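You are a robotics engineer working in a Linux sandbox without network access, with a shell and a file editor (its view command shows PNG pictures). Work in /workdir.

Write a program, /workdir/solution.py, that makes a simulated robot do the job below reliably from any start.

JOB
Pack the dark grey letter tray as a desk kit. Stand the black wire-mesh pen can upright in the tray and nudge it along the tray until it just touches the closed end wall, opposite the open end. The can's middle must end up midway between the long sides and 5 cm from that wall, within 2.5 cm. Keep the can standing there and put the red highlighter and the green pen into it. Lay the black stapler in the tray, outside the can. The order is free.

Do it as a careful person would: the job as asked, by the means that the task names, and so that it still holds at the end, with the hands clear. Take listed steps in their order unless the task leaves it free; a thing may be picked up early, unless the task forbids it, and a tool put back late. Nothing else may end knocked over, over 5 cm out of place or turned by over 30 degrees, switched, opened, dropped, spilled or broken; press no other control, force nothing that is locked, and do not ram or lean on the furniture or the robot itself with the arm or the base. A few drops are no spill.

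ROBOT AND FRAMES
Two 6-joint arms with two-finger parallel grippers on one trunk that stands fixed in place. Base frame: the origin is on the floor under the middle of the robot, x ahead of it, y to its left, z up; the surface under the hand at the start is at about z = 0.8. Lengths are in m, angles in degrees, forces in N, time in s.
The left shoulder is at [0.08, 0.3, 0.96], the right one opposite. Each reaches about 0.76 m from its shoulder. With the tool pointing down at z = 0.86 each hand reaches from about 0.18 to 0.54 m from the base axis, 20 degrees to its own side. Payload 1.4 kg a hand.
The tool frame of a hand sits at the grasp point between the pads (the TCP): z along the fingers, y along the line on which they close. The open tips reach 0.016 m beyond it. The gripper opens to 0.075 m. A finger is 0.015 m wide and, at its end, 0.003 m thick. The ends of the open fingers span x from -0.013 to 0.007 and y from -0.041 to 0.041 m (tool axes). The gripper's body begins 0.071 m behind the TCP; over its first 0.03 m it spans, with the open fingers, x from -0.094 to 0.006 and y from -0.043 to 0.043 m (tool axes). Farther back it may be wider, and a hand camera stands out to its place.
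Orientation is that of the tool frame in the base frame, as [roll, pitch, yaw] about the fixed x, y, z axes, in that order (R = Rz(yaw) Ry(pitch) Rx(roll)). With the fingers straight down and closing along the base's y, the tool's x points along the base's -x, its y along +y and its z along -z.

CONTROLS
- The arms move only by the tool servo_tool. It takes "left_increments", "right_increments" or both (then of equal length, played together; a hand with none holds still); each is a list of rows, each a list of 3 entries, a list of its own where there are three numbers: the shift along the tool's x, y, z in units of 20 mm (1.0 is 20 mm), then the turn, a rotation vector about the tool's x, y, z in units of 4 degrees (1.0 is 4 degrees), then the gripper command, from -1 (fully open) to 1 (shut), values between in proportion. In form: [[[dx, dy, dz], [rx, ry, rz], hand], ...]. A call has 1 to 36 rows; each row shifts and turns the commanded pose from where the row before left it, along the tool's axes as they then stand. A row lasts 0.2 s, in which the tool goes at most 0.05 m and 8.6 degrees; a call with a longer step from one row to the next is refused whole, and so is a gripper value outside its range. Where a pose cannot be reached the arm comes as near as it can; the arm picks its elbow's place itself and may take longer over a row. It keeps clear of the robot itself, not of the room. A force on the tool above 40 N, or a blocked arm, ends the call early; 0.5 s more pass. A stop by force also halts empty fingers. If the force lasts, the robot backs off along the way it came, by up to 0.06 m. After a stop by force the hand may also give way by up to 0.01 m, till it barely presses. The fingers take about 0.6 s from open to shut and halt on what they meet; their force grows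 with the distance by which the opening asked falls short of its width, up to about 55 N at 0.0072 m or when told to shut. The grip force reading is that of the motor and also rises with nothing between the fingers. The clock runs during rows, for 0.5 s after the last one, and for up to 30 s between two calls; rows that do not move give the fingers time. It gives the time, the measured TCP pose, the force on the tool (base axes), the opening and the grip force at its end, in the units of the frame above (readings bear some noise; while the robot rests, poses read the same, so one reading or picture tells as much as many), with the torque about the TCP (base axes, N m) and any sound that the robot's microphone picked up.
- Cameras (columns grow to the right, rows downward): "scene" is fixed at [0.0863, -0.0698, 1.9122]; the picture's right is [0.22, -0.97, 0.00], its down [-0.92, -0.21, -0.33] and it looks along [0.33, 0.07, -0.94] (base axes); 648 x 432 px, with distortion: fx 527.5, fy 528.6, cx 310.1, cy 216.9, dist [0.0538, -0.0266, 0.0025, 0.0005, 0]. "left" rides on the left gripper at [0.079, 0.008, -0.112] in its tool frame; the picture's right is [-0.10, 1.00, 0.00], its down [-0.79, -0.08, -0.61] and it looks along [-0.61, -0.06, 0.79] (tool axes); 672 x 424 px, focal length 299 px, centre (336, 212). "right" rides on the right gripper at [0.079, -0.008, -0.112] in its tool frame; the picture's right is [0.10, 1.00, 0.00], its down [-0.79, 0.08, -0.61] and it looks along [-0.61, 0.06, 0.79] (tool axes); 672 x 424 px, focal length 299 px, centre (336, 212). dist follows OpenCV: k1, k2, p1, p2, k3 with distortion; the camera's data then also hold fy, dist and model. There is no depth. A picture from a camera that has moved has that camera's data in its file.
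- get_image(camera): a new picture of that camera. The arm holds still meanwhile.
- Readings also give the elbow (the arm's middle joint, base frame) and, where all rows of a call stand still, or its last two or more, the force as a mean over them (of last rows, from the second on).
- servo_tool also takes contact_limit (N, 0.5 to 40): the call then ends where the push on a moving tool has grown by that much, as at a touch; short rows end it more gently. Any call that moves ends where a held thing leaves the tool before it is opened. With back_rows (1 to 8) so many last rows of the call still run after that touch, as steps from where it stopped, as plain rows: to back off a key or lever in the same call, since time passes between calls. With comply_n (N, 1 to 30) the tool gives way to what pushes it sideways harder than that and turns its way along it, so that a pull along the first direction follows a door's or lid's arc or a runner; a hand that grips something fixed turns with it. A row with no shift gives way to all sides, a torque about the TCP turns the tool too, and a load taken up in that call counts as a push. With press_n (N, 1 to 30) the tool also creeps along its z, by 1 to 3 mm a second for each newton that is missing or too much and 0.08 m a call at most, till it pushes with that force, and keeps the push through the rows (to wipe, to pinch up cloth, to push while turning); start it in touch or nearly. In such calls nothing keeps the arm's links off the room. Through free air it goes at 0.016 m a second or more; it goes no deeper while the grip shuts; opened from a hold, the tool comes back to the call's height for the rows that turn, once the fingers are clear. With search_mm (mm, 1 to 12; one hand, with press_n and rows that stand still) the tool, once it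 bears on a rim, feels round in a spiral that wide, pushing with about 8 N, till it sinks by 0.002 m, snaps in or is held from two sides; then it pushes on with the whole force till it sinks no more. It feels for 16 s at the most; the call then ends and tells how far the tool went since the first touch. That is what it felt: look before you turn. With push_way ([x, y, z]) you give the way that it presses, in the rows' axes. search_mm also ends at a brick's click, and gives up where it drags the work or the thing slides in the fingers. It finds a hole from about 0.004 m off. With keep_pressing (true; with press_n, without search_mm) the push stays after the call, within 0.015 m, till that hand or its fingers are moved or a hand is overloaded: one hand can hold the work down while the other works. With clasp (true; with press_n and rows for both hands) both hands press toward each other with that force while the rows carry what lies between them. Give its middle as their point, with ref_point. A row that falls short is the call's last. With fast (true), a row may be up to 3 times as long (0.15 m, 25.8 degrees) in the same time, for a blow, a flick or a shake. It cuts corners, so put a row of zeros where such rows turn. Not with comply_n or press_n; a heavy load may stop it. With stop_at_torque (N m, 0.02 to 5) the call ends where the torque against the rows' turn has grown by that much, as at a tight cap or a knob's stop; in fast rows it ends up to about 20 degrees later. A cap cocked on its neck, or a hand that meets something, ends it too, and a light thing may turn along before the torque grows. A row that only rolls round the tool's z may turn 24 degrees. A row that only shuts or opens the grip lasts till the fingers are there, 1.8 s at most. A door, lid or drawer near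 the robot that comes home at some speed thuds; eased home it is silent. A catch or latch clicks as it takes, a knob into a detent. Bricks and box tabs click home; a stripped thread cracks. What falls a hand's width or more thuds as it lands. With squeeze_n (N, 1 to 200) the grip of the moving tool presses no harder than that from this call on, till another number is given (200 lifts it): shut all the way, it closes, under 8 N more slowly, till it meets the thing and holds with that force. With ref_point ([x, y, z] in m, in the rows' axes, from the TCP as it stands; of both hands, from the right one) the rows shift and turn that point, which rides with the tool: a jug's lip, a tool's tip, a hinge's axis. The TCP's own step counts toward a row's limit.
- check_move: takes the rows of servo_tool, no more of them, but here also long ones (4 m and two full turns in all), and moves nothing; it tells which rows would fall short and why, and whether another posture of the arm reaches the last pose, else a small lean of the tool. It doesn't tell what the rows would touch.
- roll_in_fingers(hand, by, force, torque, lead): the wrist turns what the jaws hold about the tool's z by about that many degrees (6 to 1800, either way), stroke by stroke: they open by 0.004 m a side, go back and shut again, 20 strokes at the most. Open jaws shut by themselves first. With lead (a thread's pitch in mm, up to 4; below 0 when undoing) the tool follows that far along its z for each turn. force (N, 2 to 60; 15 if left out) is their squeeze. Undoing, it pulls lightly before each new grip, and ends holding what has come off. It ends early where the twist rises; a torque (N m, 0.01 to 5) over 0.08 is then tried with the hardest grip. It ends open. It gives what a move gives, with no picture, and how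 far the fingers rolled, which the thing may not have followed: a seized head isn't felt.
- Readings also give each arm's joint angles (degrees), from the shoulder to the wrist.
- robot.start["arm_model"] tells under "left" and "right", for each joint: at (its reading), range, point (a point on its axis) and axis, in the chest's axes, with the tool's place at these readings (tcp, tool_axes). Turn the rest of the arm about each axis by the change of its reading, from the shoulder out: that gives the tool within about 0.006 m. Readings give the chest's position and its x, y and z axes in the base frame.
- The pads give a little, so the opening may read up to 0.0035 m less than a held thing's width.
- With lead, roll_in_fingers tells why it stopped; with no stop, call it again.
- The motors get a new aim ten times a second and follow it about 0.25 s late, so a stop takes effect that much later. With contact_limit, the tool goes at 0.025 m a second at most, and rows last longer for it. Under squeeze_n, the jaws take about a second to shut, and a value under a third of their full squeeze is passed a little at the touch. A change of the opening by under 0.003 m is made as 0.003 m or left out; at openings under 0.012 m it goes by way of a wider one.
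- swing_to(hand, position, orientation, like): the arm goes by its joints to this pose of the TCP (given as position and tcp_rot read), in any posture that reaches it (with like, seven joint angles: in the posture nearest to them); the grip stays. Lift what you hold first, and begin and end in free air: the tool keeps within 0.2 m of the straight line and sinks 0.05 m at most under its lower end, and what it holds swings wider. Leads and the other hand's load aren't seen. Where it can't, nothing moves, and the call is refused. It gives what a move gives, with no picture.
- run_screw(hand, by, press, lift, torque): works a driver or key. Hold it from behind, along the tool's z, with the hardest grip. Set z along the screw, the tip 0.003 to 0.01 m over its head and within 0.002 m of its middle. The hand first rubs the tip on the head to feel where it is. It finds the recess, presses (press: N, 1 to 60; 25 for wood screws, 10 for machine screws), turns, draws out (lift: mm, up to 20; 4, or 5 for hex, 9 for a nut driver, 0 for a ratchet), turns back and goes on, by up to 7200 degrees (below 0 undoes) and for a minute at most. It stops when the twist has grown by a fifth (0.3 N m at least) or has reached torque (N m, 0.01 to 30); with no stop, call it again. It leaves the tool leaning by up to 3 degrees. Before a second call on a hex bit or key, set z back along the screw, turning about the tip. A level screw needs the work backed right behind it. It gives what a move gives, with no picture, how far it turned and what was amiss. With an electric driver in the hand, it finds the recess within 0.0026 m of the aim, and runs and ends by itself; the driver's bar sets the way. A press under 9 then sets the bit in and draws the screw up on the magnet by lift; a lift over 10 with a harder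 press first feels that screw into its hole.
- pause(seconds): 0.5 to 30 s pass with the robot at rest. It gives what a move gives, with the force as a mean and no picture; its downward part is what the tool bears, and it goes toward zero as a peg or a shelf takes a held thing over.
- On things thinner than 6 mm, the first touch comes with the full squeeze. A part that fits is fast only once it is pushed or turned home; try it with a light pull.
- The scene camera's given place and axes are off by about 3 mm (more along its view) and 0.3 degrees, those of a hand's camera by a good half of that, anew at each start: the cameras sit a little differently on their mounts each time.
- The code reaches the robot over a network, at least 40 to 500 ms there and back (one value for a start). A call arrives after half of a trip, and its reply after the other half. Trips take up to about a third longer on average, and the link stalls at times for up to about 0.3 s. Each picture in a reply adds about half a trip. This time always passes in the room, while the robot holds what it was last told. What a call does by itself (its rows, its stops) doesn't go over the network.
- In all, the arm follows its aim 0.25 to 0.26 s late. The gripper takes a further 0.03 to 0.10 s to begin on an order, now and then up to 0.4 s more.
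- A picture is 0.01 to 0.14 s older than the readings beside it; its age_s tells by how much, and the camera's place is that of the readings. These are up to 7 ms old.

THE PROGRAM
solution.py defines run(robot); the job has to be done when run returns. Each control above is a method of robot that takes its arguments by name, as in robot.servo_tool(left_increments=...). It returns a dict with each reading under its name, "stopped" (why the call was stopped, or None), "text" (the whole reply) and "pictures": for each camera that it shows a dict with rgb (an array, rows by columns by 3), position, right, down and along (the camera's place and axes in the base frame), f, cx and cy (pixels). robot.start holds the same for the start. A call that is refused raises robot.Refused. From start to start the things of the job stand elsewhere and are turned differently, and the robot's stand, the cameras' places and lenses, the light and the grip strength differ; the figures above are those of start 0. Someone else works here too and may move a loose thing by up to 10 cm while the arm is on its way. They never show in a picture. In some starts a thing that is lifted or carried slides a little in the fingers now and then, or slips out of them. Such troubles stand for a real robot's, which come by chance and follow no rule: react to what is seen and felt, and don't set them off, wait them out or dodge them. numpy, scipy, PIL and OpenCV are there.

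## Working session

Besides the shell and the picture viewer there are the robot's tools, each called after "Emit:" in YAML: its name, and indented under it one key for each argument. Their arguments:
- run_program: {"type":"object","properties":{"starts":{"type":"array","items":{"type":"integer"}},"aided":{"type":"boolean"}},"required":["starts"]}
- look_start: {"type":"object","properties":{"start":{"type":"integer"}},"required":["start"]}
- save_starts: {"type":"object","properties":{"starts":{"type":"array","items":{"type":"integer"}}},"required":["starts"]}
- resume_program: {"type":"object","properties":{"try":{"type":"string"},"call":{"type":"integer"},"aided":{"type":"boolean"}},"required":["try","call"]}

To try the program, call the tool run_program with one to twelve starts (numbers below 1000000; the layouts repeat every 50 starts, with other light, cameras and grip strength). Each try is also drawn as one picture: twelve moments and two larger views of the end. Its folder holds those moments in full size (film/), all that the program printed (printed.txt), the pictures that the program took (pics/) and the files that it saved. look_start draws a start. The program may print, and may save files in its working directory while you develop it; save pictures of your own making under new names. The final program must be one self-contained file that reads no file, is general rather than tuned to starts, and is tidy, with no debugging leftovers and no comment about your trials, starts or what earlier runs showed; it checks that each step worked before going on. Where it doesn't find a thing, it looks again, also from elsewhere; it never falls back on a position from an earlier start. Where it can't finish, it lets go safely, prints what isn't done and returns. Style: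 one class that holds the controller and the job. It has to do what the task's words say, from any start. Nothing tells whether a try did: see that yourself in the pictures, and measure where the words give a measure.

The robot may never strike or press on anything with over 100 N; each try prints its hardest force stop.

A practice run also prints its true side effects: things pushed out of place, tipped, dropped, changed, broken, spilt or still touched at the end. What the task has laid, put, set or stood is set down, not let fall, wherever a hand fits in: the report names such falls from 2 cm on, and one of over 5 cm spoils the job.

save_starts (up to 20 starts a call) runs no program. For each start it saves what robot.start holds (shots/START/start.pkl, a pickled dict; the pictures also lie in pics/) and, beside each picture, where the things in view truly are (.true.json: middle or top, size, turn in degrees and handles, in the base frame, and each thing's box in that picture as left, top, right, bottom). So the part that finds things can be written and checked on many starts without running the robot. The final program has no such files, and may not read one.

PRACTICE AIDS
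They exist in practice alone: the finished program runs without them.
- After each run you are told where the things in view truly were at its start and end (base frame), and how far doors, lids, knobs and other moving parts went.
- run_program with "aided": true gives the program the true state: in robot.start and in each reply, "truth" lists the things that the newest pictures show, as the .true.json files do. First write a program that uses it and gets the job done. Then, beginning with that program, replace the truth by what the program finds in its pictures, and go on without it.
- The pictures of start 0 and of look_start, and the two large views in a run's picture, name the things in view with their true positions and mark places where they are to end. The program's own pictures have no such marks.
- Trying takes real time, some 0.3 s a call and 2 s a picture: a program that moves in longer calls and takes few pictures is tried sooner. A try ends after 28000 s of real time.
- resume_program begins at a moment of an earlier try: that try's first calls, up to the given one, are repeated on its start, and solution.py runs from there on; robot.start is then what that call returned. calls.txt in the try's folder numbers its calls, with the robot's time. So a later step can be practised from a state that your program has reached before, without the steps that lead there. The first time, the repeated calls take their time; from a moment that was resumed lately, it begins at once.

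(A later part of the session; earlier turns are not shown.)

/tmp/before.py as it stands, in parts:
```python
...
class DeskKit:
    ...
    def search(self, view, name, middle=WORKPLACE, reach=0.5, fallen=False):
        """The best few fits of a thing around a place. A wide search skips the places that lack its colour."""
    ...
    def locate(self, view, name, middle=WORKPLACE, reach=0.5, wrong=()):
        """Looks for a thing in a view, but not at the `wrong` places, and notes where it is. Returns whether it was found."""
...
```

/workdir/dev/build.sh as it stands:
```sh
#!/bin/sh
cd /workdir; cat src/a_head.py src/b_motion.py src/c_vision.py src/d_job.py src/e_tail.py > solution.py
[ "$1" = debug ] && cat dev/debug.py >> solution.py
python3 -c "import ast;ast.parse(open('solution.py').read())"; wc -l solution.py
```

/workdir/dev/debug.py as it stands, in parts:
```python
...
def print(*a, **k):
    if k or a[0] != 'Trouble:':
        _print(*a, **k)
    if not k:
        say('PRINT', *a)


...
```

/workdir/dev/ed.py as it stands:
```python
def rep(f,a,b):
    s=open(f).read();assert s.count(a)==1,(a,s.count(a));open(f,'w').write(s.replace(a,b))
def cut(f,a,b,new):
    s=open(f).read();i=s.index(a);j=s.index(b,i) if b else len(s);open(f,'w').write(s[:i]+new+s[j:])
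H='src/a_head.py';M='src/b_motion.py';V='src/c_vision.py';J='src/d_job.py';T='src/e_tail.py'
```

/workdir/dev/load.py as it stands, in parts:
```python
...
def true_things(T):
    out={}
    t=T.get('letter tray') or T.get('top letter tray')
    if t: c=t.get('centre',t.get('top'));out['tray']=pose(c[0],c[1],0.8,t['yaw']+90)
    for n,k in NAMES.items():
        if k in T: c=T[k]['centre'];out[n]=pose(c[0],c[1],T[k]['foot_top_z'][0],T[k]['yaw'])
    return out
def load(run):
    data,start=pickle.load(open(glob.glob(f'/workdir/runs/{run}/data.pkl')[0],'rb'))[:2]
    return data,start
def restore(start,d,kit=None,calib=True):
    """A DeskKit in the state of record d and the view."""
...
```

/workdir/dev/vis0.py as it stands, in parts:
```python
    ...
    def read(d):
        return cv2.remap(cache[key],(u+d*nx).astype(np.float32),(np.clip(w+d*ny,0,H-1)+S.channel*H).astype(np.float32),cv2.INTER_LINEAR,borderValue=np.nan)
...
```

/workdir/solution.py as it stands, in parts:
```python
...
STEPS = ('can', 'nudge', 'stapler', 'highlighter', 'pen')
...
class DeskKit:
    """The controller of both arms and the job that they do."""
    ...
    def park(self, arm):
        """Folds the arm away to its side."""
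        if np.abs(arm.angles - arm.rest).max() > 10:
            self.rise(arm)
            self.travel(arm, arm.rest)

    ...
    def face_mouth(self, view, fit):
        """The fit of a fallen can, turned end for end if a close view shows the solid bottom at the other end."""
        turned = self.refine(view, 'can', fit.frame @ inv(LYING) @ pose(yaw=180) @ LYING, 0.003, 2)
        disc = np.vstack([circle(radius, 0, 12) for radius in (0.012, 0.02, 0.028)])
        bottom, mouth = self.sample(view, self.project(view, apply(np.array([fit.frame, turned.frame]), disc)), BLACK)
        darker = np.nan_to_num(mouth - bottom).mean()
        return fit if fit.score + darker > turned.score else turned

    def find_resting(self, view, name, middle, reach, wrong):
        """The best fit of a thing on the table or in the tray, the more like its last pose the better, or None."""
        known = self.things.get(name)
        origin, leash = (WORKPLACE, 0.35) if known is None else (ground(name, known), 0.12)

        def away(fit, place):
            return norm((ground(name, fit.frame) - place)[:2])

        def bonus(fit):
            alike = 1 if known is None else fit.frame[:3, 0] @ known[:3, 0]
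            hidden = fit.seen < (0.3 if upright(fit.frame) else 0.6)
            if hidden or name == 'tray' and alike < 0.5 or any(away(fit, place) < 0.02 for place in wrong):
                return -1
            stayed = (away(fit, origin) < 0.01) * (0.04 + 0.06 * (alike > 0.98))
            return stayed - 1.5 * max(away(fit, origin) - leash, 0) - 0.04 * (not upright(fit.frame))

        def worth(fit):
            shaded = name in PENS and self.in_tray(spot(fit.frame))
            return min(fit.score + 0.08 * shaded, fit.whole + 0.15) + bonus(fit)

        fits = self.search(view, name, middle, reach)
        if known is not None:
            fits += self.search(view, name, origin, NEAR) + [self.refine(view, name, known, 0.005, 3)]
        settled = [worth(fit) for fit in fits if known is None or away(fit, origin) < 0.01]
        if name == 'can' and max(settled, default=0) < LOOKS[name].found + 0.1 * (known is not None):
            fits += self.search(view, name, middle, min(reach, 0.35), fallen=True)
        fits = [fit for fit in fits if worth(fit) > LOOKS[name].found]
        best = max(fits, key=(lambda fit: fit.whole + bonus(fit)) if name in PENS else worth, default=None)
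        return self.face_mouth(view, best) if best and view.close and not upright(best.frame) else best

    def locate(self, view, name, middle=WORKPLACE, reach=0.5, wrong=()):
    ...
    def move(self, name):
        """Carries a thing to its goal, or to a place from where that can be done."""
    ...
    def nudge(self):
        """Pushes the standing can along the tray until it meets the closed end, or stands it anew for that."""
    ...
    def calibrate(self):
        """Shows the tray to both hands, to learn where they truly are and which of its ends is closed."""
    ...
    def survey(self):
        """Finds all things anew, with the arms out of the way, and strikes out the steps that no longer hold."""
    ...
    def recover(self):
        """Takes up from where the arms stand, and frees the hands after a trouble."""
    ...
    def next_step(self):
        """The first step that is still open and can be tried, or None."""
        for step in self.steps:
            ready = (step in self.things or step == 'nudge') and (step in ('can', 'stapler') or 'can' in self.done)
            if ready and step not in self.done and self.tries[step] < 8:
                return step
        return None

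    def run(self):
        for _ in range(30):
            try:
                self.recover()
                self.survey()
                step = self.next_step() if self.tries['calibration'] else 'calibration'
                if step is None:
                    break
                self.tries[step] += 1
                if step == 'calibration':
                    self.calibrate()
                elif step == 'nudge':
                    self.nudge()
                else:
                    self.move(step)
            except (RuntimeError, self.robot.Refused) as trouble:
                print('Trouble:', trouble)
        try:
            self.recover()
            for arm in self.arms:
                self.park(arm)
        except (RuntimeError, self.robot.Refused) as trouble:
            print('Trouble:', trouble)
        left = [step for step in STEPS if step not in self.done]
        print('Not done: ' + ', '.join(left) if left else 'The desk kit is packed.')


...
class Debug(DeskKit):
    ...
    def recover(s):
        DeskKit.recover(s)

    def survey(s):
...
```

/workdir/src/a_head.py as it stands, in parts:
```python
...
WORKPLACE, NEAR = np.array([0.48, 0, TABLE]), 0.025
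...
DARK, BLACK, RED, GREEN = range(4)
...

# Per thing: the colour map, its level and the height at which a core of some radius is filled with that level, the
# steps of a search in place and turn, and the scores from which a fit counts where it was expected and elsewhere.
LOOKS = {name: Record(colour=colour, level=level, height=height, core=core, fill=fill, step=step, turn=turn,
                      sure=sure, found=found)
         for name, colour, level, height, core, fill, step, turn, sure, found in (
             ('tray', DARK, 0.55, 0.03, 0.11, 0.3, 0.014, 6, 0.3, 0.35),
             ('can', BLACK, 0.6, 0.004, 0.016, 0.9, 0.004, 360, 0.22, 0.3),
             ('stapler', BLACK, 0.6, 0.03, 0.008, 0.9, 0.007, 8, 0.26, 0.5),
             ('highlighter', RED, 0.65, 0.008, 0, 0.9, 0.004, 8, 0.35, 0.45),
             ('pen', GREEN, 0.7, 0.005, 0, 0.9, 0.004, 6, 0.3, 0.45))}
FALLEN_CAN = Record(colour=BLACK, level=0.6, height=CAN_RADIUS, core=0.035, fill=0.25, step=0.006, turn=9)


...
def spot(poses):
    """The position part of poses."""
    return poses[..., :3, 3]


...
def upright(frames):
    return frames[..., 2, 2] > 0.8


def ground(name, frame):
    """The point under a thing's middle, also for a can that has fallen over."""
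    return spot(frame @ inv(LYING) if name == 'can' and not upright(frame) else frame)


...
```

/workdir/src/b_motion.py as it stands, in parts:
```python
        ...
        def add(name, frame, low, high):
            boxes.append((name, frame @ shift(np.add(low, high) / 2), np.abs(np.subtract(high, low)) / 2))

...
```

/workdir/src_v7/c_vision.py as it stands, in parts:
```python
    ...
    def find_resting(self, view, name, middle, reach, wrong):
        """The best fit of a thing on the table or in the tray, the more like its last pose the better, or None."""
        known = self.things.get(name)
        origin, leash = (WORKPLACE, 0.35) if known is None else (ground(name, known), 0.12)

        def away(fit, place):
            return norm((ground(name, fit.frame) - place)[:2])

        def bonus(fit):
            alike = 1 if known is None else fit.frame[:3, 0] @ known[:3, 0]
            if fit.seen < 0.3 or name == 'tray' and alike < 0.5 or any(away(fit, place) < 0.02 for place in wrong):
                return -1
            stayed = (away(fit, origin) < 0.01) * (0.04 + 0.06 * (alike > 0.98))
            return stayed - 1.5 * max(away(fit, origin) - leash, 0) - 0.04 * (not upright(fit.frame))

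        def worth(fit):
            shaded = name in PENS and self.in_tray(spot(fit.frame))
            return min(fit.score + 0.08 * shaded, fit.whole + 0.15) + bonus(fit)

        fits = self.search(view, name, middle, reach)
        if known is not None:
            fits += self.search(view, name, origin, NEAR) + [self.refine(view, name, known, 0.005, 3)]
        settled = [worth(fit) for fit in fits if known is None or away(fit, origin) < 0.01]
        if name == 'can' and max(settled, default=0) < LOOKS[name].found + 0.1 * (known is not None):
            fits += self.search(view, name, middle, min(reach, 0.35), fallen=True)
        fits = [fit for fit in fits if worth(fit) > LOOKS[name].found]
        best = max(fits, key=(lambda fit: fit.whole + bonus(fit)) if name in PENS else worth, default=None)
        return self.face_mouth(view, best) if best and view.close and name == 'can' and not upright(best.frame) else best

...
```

View /workdir/runs/026_start76/film.png

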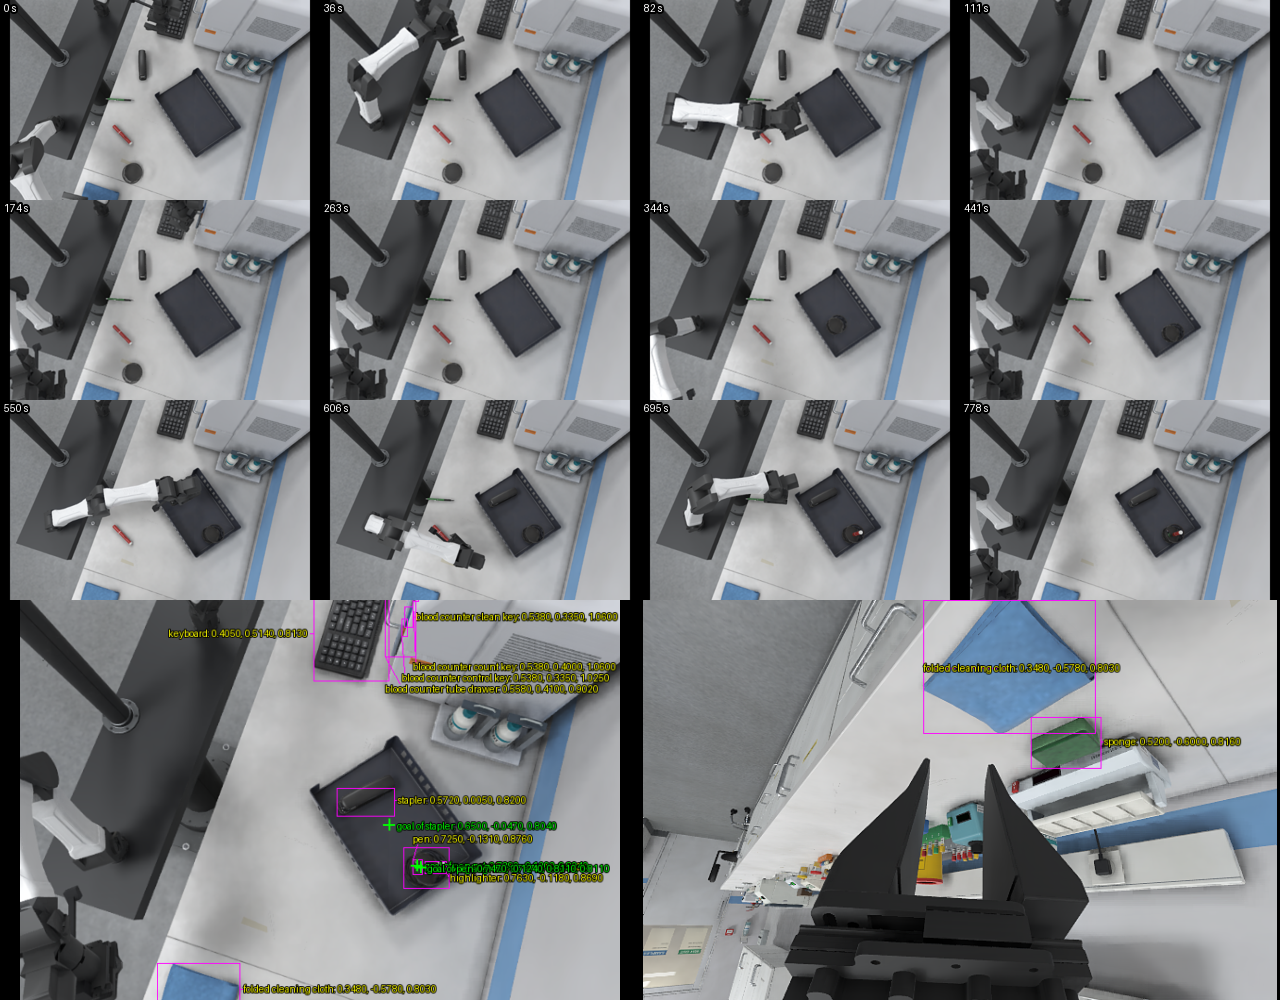

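```bash
cd /workdir && cat dev/load.py | head -60; cat dev/tab.py | head -30; ls runs/*/data.pkl | wc -l
```

```text
import sys,pickle,glob,time;sys.path.insert(0,'/workdir/dev')
exec(''.join(open('/workdir/src/'+f).read() for f in('a_head.py','b_motion.py','c_vision.py','d_job.py','e_tail.py')))
from mont import mont
np.set_printoptions(suppress=True,linewidth=200,precision=3)
NAMES={'can':'pen pot','highlighter':'highlighter','pen':'pen','stapler':'stapler'}
def true_things(T):
    out={}
    t=T.get('letter tray') or T.get('top letter tray')
    if t: c=t.get('centre',t.get('top'));out['tray']=pose(c[0],c[1],0.8,t['yaw']+90)
    for n,k in NAMES.items():
        if k in T: c=T[k]['centre'];out[n]=pose(c[0],c[1],T[k]['foot_top_z'][0],T[k]['yaw'])
    return out
def load(run):
    data,start=pickle.load(open(glob.glob(f'/workdir/runs/{run}/data.pkl')[0],'rb'))[:2]
    return data,start
def restore(start,d,kit=None,calib=True):
    """A DeskKit in the state of record d and the view."""
    r=Record(start=start,get_image=lambda camera:{'pictures':{camera:d['pic']}})
    s=kit or DeskKit(r);s.robot=r
    s.reading=d['reading'];s.things=dict(d['things']);s.done=set(d.get('done',d.get('packed')));s.scores=d.get('scores',{})
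    for a,v in zip(s.arms,d['arms']):
        if calib: a.offset=v['offset'].copy();a.doubt=v.get('doubt',a.doubt);a.sighted=v.get('sighted')
        a.load=v['load'] and Record(**v['load']);a.angles=s.measure(a)
    arm={'left':s.arms[0],'right':s.arms[1]}.get(d['cam'])
    return s,arm,s.look(arm)
def image(d,gain=1.0,gamma=1.0):
    p=d['pic'];rgb=p['rgb']
    if 'dist' in p:
        K,I=[np.array([[p['f'],0,p['cx']],[0,fy,p['cy']],[0,0,1]]) for fy in (p.get('fy',p['f']),p['f'])]
        rgb=cv2.remap(rgb,*cv2.initUndistortRectifyMap(K,np.array(p['dist'],float),None,I,rgb.shape[1::-1],cv2.CV_32FC1),cv2.INTER_CUBIC)
    return np.ascontiguousarray((255*((rgb[...,::-1]/255.*gain).clip(0,1))**gamma).astype(np.uint8))
def draw(s,im,view,name,frame,col,k=1):
    px=s.trace(view,s.outlines[name],frame[None])[0][0]
    for p in px:
        if np.abs(p).max()<3000: cv2.circle(im,tuple(np.round((p+0.5)*k-0.5).astype(int)),1,col,-1)
import json,pickle,numpy as np,glob
def truth(i):
    T={}
    for c in ('scene','left','right'):
        for t in json.load(open(f'/workdir/shots/{i}/pics/000_{c}.true.json'))['things']:
            T.setdefault(t['name'],t)
    return T
def start(i): return pickle.load(open(f'/workdir/shots/{i}/start.pkl','rb'))
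if __name__=='__main__':
  names=set()
  for i in range(40):
    T=truth(i); names|=set(T)
    s=start(i)
    o=f'{i:2d} '
    for n in ('top letter tray','pen pot','highlighter','pen','stapler','keyboard','tube rocker'):
        if n in T: t=T[n]; o+=f"{n[:4]} {t['centre'][0]:.3f},{t['centre'][1]:+.3f},{t['yaw']:+4.0f} | "
        else: o+=n[:4]+' ------------------ | '
    p=s['pictures']['scene']
    print(o,np.round(p['position'],2),p['f'],p['rgb'].shape[:2])
  print(names)
  for n in ('top letter tray','pen pot','highlighter','pen','stapler'):
    print(n,set((tuple(truth(i)[n]['size']),tuple(truth(i)[n]['foot_top_z'])) for i in range(40) if n in truth(i)))
102
```

```bash
cd /workdir && cat > dev/first.py <<'P'
# first-find candidates on the first scene picture of every run and on the saved shots
from load import *
from tab import truth,start as shot
import os
def report(tag,s,view,T):
    s.things={};s.done=set()
    o=''
    for n in LOOKS:
        fits=s.search(view,n)
        def d(f): return norm((spot(f.frame)-spot(T[n]))[:2]) if n in T else 9
        def w(f): return min(f.score,f.whole+0.15) if f.seen>=0.3 else -1
        def far(f): return norm((spot(f.frame)-WORKPLACE)[:2])
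        good=max([f for f in fits if d(f)<0.03],key=w,default=None);bad=max([f for f in fits if d(f)>=0.03],key=w,default=None)
        rows.append((tag,n,w(good) if good else -1,norm((spot(T[n])-WORKPLACE)[:2]) if n in T else 0,w(bad) if bad else -1,far(bad) if bad else 0,spot(bad.frame)[:2].round(2) if bad else None))
        if n in T: s.things[n]=T[n]
rows=[]
part=int(sys.argv[1]);seen=set()
for k,f in enumerate(sorted(glob.glob('/workdir/runs/*/data.pkl'),reverse=True)):
    run=f.split('/')[-2];n=run.split('start')[1]
    if int(run[:3]) in (15,16,17,19,20,21,24,25) or int(run[:3])<10 or n in seen: continue
    seen.add(n)
    if len(seen)%2!=part: continue
    try:
        data,st=load(run);d=next(d for d in data if d['cam']=='scene')
        s,arm,view=restore(st,d);report(run,s,view,true_things(d['truth']))
    except Exception as e: print(run,repr(e))
pickle.dump(rows,open(f'/tmp/first{part}.pkl','wb'))
P
cd dev; export OMP_NUM_THREADS=1 OPENBLAS_NUM_THREADS=1; time (timeout 550 python3 first.py 0 & timeout 550 python3 first.py 1; wait); python3 - <<'P'
import pickle
R=pickle.load(open('/tmp/first0.pkl','rb'))+pickle.load(open('/tmp/first1.pkl','rb'))
print(len(R)//5,'starts')
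for n in ('tray','can','stapler','highlighter','pen'):
    r=[x for x in R if x[1]==n]
    print(n,'lowest true',[(x[0][9:],round(x[2],2),round(x[3],2)) for x in sorted(r,key=lambda x:x[2]-1.5*max(x[3]-0.35,0))[:6]],'max dist %.2f'%max(x[3] for x in r))
    print('   highest false',[(x[0][9:],round(x[4],2),'true',round(x[2],2),list(x[6])) for x in sorted(r,key=lambda x:-x[4])[:6] if x[6] is not None])
P
```

```text
52 starts
tray lowest true [('2', np.float64(0.53), np.float64(0.33)), ('37', np.float64(0.57), np.float64(0.37)), ('39', np.float64(0.57), np.float64(0.36)), ('8', np.float64(0.55), np.float64(0.16)), ('35', np.float64(0.57), np.float64(0.23)), ('11', np.float64(0.61), np.float64(0.22))] max dist 0.39
   highest false [('10', np.float32(0.57), 'true', np.float64(0.72), [np.float64(0.3), np.float64(0.5)]), ('14', np.float64(0.57), 'true', np.float64(0.78), [np.float64(0.62), np.float64(0.28)]), ('3', np.float64(0.54), 'true', np.float64(0.73), [np.float64(0.7), np.float64(0.24)]), ('6', np.float64(0.49), 'true', np.float64(0.73), [np.float64(0.51), np.float64(0.45)]), ('16', np.float64(0.46), 'true', np.float64(0.77), [np.float64(0.27), np.float64(0.49)]), ('32', np.float64(0.44), 'true', np.float64(0.76), [np.float64(0.81), np.float64(0.19)])]
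can lowest true [('76', np.float64(0.37), np.float64(0.4)), ('56', np.float64(0.43), np.float64(0.4)), ('6', np.float64(0.43), np.float64(0.4)), ('29', np.float64(0.37), np.float64(0.17)), ('7', np.float64(0.37), np.float64(0.19)), ('68', np.float64(0.38), np.float64(0.3))] max dist 0.40
   highest false [('36', np.float64(0.46), 'true', np.float64(0.49), [np.float64(0.85), np.float64(-0.45)]), ('0', np.float64(0.28), 'true', np.float64(0.5), [np.float64(0.43), np.float64(0.47)]), ('63', np.float64(0.28), 'true', np.float64(0.47), [np.float64(0.5), np.float64(0.45)]), ('9', np.float64(0.27), 'true', np.float64(0.44), [np.float64(0.59), np.float64(0.48)]), ('1', np.float64(0.26), 'true', np.float64(0.55), [np.float64(0.46), np.float64(0.47)]), ('15', np.float64(0.24), 'true', np.float64(0.5), [np.float64(0.66), np.float64(-0.47)])]
stapler lowest true [('74', np.float64(0.48), np.float64(0.27)), ('25', np.float64(0.7), np.float64(0.41)), ('33', np.float64(0.75), np.float64(0.43)), ('39', np.float64(0.74), np.float64(0.42)), ('27', np.float64(0.74), np.float64(0.39)), ('5', np.float64(0.71), np.float64(0.35))] max dist 0.43
   highest false [('56', np.float64(0.69), 'true', np.float64(0.76), [np.float64(0.61), np.float64(0.37)]), ('8', np.float64(0.68), 'true', np.float64(0.88), [np.float64(0.52), np.float64(0.38)]), ('63', np.float32(0.65), 'true', np.float64(0.82), [np.float64(0.47), np.float64(0.45)]), ('21', np.float64(0.64), 'true', np.float64(0.85), [np.float64(0.55), np.float64(0.47)]), ('12', np.float64(0.63), 'true', np.float64(0.84), [np.float64(0.37), np.float64(0.32)]), ('54', np.float64(0.62), 'true', np.float64(0.79), [np.float64(0.57), np.float64(0.46)])]
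highlighter lowest true [('2', np.float64(0.55), np.float64(0.19)), ('33', np.float64(0.57), np.float64(0.11)), ('19', np.float64(0.58), np.float64(0.19)), ('12', np.float64(0.59), np.float64(0.34)), ('60', np.float64(0.6), np.float64(0.25)), ('68', np.float64(0.6), np.float64(0.24))] max dist 0.34
   highest false [('0', np.float64(0.48), 'true', np.float64(0.7), [np.float64(0.42), np.float64(-0.12)]), ('14', np.float64(0.48), 'true', np.float64(0.68), [np.float64(0.41), np.float64(0.0)]), ('34', np.float64(0.47), 'true', np.float64(0.69), [np.float64(0.36), np.float64(-0.2)]), ('24', np.float64(0.47), 'true', np.float64(0.68), [np.float64(0.39), np.float64(-0.23)]), ('13', np.float64(0.47), 'true', np.float64(0.68), [np.float64(0.36), np.float64(-0.19)]), ('9', np.float64(0.47), 'true', np.float64(0.69), [np.float64(0.58), np.float64(-0.08)])]
pen lowest true [('2', np.float64(0.44), np.float64(0.06)), ('52', np.float64(0.57), np.float64(0.06)), ('12', np.float64(0.59), np.float64(0.2)), ('74', np.float64(0.6), np.float64(0.18)), ('33', np.float64(0.63), np.float64(0.23)), ('60', np.float64(0.64), np.float64(0.2))] max dist 0.36
   highest false [('17', np.float64(0.6), 'true', np.float64(0.81), [np.float64(0.4), np.float64(0.03)]), ('32', np.float64(0.56), 'true', np.float64(0.76), [np.float64(0.51), np.float64(0.15)]), ('4', np.float64(0.55), 'true', np.float64(0.76), [np.float64(0.41), np.float64(0.07)]), ('1', np.float64(0.55), 'true', np.float64(0.77), [np.float64(0.42), np.float64(0.07)]), ('7', np.float64(0.55), 'true', np.float64(0.75), [np.float64(0.47), np.float64(0.24)]), ('6', np.float64(0.55), 'true', np.float64(0.77), [np.float64(0.48), np.float64(-0.03)])]
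real	1m29.057s
user	2m39.430s
sys	0m2.984s
```

```bash
cd /workdir && grep "^SURVEY" runs/026_start74/log.txt | head -3 | cut -c1-200; python3 - <<'P'
import sys; sys.path.insert(0,'dev')
from ed import *
rep(V,"""        origin, leash = (WORKPLACE, 0.35) if known is None else (ground(name, known), 0.12)
""","""        origin, leash = (WORKPLACE, LOOKS[name].range) if known is None else (ground(name, known), 0.12)
""")
rep(V,"""        if name == 'can' and max(settled, default=0) < LOOKS[name].found + 0.1 * (known is not None):
""","""        may_have_fallen = name == 'can' and (self.tries['can'] or self.tries['search', 'can'] > 1)
        if may_have_fallen and max(settled, default=0) < LOOKS[name].found + 0.1 * (known is not None):
""")
rep(V,"- 0.04 * (not upright(fit.frame))","- 0.08 * (not upright(fit.frame))")
cut(H,"# Per thing: the colour map","FALLEN_CAN",'''# Per thing: the colour map, its level and the height at which a core of some radius is filled with that level, the
# steps of a search in place and turn, the scores from which a fit counts where it was expected and elsewhere, and
# the distance from the middle of the workplace beyond which a first fit has to be better than that.
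LOOKS = {name: Record(colour=colour, level=level, height=height, core=core, fill=fill, step=step, turn=turn,
                      sure=sure, found=found, leash=leash)
         for name, colour, level, height, core, fill, step, turn, sure, found, leash in (
             ('tray', DARK, 0.55, 0.03, 0.11, 0.3, 0.014, 6, 0.3, 0.35, 0.35),
             ('can', BLACK, 0.6, 0.004, 0.016, 0.9, 0.004, 360, 0.22, 0.3, 0.44),
             ('stapler', BLACK, 0.6, 0.03, 0.008, 0.9, 0.007, 8, 0.26, 0.5, 0.35),
             ('highlighter', RED, 0.65, 0.008, 0, 0.9, 0.004, 8, 0.35, 0.45, 0.4),
             ('pen', GREEN, 0.7, 0.005, 0, 0.9, 0.004, 6, 0.3, 0.45, 0.4))}
''')
rep(V,"LOOKS[name].range","LOOKS[name].leash")
P
dev/build.sh; cat > dev/first2.py <<'P'
# full first find (locate) on the first scene picture of every run
from load import *
part=int(sys.argv[1]);seen=set();bad=0
for k,f in enumerate(sorted(glob.glob('/workdir/runs/*/data.pkl'),reverse=True)):
    run=f.split('/')[-2];n=run.split('start')[1]
    if int(run[:3]) in (15,16,17,19,20,21,24,25) or int(run[:3])<10 or n in seen: continue
    seen.add(n)
    if len(seen)%2!=part: continue
    data,st=load(run);d=next(d for d in data if d['cam']=='scene')
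    s,arm,view=restore(st,d);T=true_things(d['truth']);s.things={};s.done=set()
    for nm in LOOKS:
        ok=s.locate(view,nm)
        e=norm((spot(s.things[nm])-spot(T[nm]))[:2]) if ok else 9
        if e>0.02: print(run,nm,ok,round(e,3),spot(T[nm]),flush=True)
print('done',len(seen))
P
cd dev; export OMP_NUM_THREADS=1 OPENBLAS_NUM_THREADS=1; time (timeout 550 python3 first2.py 0 & timeout 550 python3 first2.py 1; wait)
```

```text
SURVEY #13 tra 0.85/1.0[-2 4]-0 | can 0.45/1.0[-3 3] | sta - | sta^ - | sta^ - | sta^ 0.61/0.5[-1 -3]+179 | hig 0.64/1.0[-4 5]+0 | pen 0.60/1.0[-1 6]-1 [] can in tray [-88 219 -0] true [-88 219 0]
SURVEY #29 tra 0.85/1.0[-1 4]-1 | can 0.45/1.0[-3 3] | sta 0.51/1.0[-3 4]+177 | hig 0.64/1.0[-4 5]+0 | pen 0.59/1.0[-1 6]-1 [] can in tray [-89 220 -0] true [-88 219 0]
SURVEY #64 tra 0.85/1.0[-1 4]-0 | can^ 0.57/0.9[-2 2] | sta 0.49/1.0[-2 5]+176 | hig 0.64/1.0[-4 5]+0 | pen 0.60/1.0[-1 6]-1 ['can'] can in tray [82 65 4] true [84 63 4]
1526 solution.py
026_start74 stapler False 9 [0.277 0.183 0.8  ]
012_start2 pen False 9 [0.425 0.004 0.8  ]
done 52
done 52
real	1m25.019s
user	2m32.540s
sys	0m2.733s
```

```bash
cd /workdir && python3 - <<'P'
import sys; sys.path.insert(0,'dev')
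from ed import *
rep(V,"""        return self.face_mouth(view, best) if best and view.close and not upright(best.frame) else best
""","""        if best and view.close and name == 'can' and not upright(best.frame):
            return self.face_mouth(view, best)
        return best
""")
s=open(T).read()
i=s.index("    def run(self):")
s=s[:i]+'''    def work(self):
        """Looks at the table and does the first open step. Returns whether there was one."""
        self.recover()
        self.survey()
        step = self.next_step() if self.tries['calibration'] else 'calibration'
        if step is None:
            return False
        self.tries[step] += 1
        if step == 'calibration':
            self.calibrate()
        elif step == 'nudge':
            self.nudge()
        else:
            self.move(step)
        return True

    def run(self):
        """Works till no step is left to try, clears the hands and tells what is not done."""
        troubles = (RuntimeError, ValueError, LookupError, self.robot.Refused)
        for _ in range(30):
            try:
                if not self.work():
                    break
            except troubles as trouble:
                print('Trouble:', trouble)
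        try:
            self.recover()
            for arm in self.arms:
                self.park(arm)
        except troubles as trouble:
            print('Trouble:', trouble)
        left = [step for step in STEPS if step not in self.done]
        print('Not done: ' + ', '.join(left) if left else 'The desk kit is packed.')


def run(robot):
    DeskKit(robot).run()
'''
open(T,'w').write(s)
P
dev/build.sh; awk 'length>120 {print NR": "$0}' solution.py; python3 - <<'P'
import ast,re
src=open('/workdir/solution.py').read();t=ast.parse(src)
names=[n.name for n in ast.walk(t) if isinstance(n,ast.FunctionDef)]
print('unused',[n for n in names if len(re.findall(r'\b'+n+r'\b',src))<2])
consts=[x.id for n in t.body if isinstance(n,ast.Assign) for tg in n.targets for x in ast.walk(tg) if isinstance(x,ast.Name)]
print('unused const',[c for c in consts if len(re.findall(r'\b'+c+r'\b',src))<2])
cls=[n for n in t.body if isinstance(n,ast.ClassDef)][0]
print('no doc',[f.name for f in cls.body if isinstance(f,ast.FunctionDef) and not ast.get_docstring(f)])
print(re.findall(r'open\(|pickle|truth|debug',src))
P
grep -n "  # \|^#" solution.py | cut -c1-150; cp -r src src_v8
```

```text
1536 solution.py
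unused ['__init__']
unused const []
no doc ['__init__', 'read_tool', 'forward', 'inverse', 'leeway', 'within_range', 'withdraw', 'tray_probes', 'can_probes', 'stapler_probes', 'camera_pose', 'robot_mask', 'push_end']
[]
44:# Per hold: the thing, how it rests and may be spun about its z, the openings to come down and to let go with, the
45:# range of the opening around it, the squeeze (N) and the lift. The can is wider than the fingers open, so it is
46:# taken by its rim or, when it has fallen over, by its upper flank. A pen in a tight spot is taken with less opening.
58:# Per thing: the colour map, its level and the height at which a core of some radius is filled with that level, the
59:# steps of a search in place and turn, the scores from which a fit counts where it was expected and elsewhere, and
60:# the distance from the middle of the workplace beyond which a first fit has to be better than that.
153:    # ------------------------------------------------------------------ kinematics
222:    # ------------------------------------------------------------------ motion
342:    # ------------------------------------------------------------------ room and clearance
474:    # ------------------------------------------------------------------ pictures
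603:    # ------------------------------------------------------------------ finding things
815:    # ------------------------------------------------------------------ hand cameras
962:    # ------------------------------------------------------------------ grasps and places
1121:    # ------------------------------------------------------------------ steps
1180:            # The table came early, so the pen lies nearer to the hand camera than it looked.
1189:            # A fingertip that has caught on an edge comes free when it no longer presses down.
1278:            # The stapler makes room for a pen that has fallen into the tray, and is laid back last.
1401:    # ------------------------------------------------------------------ the job
```

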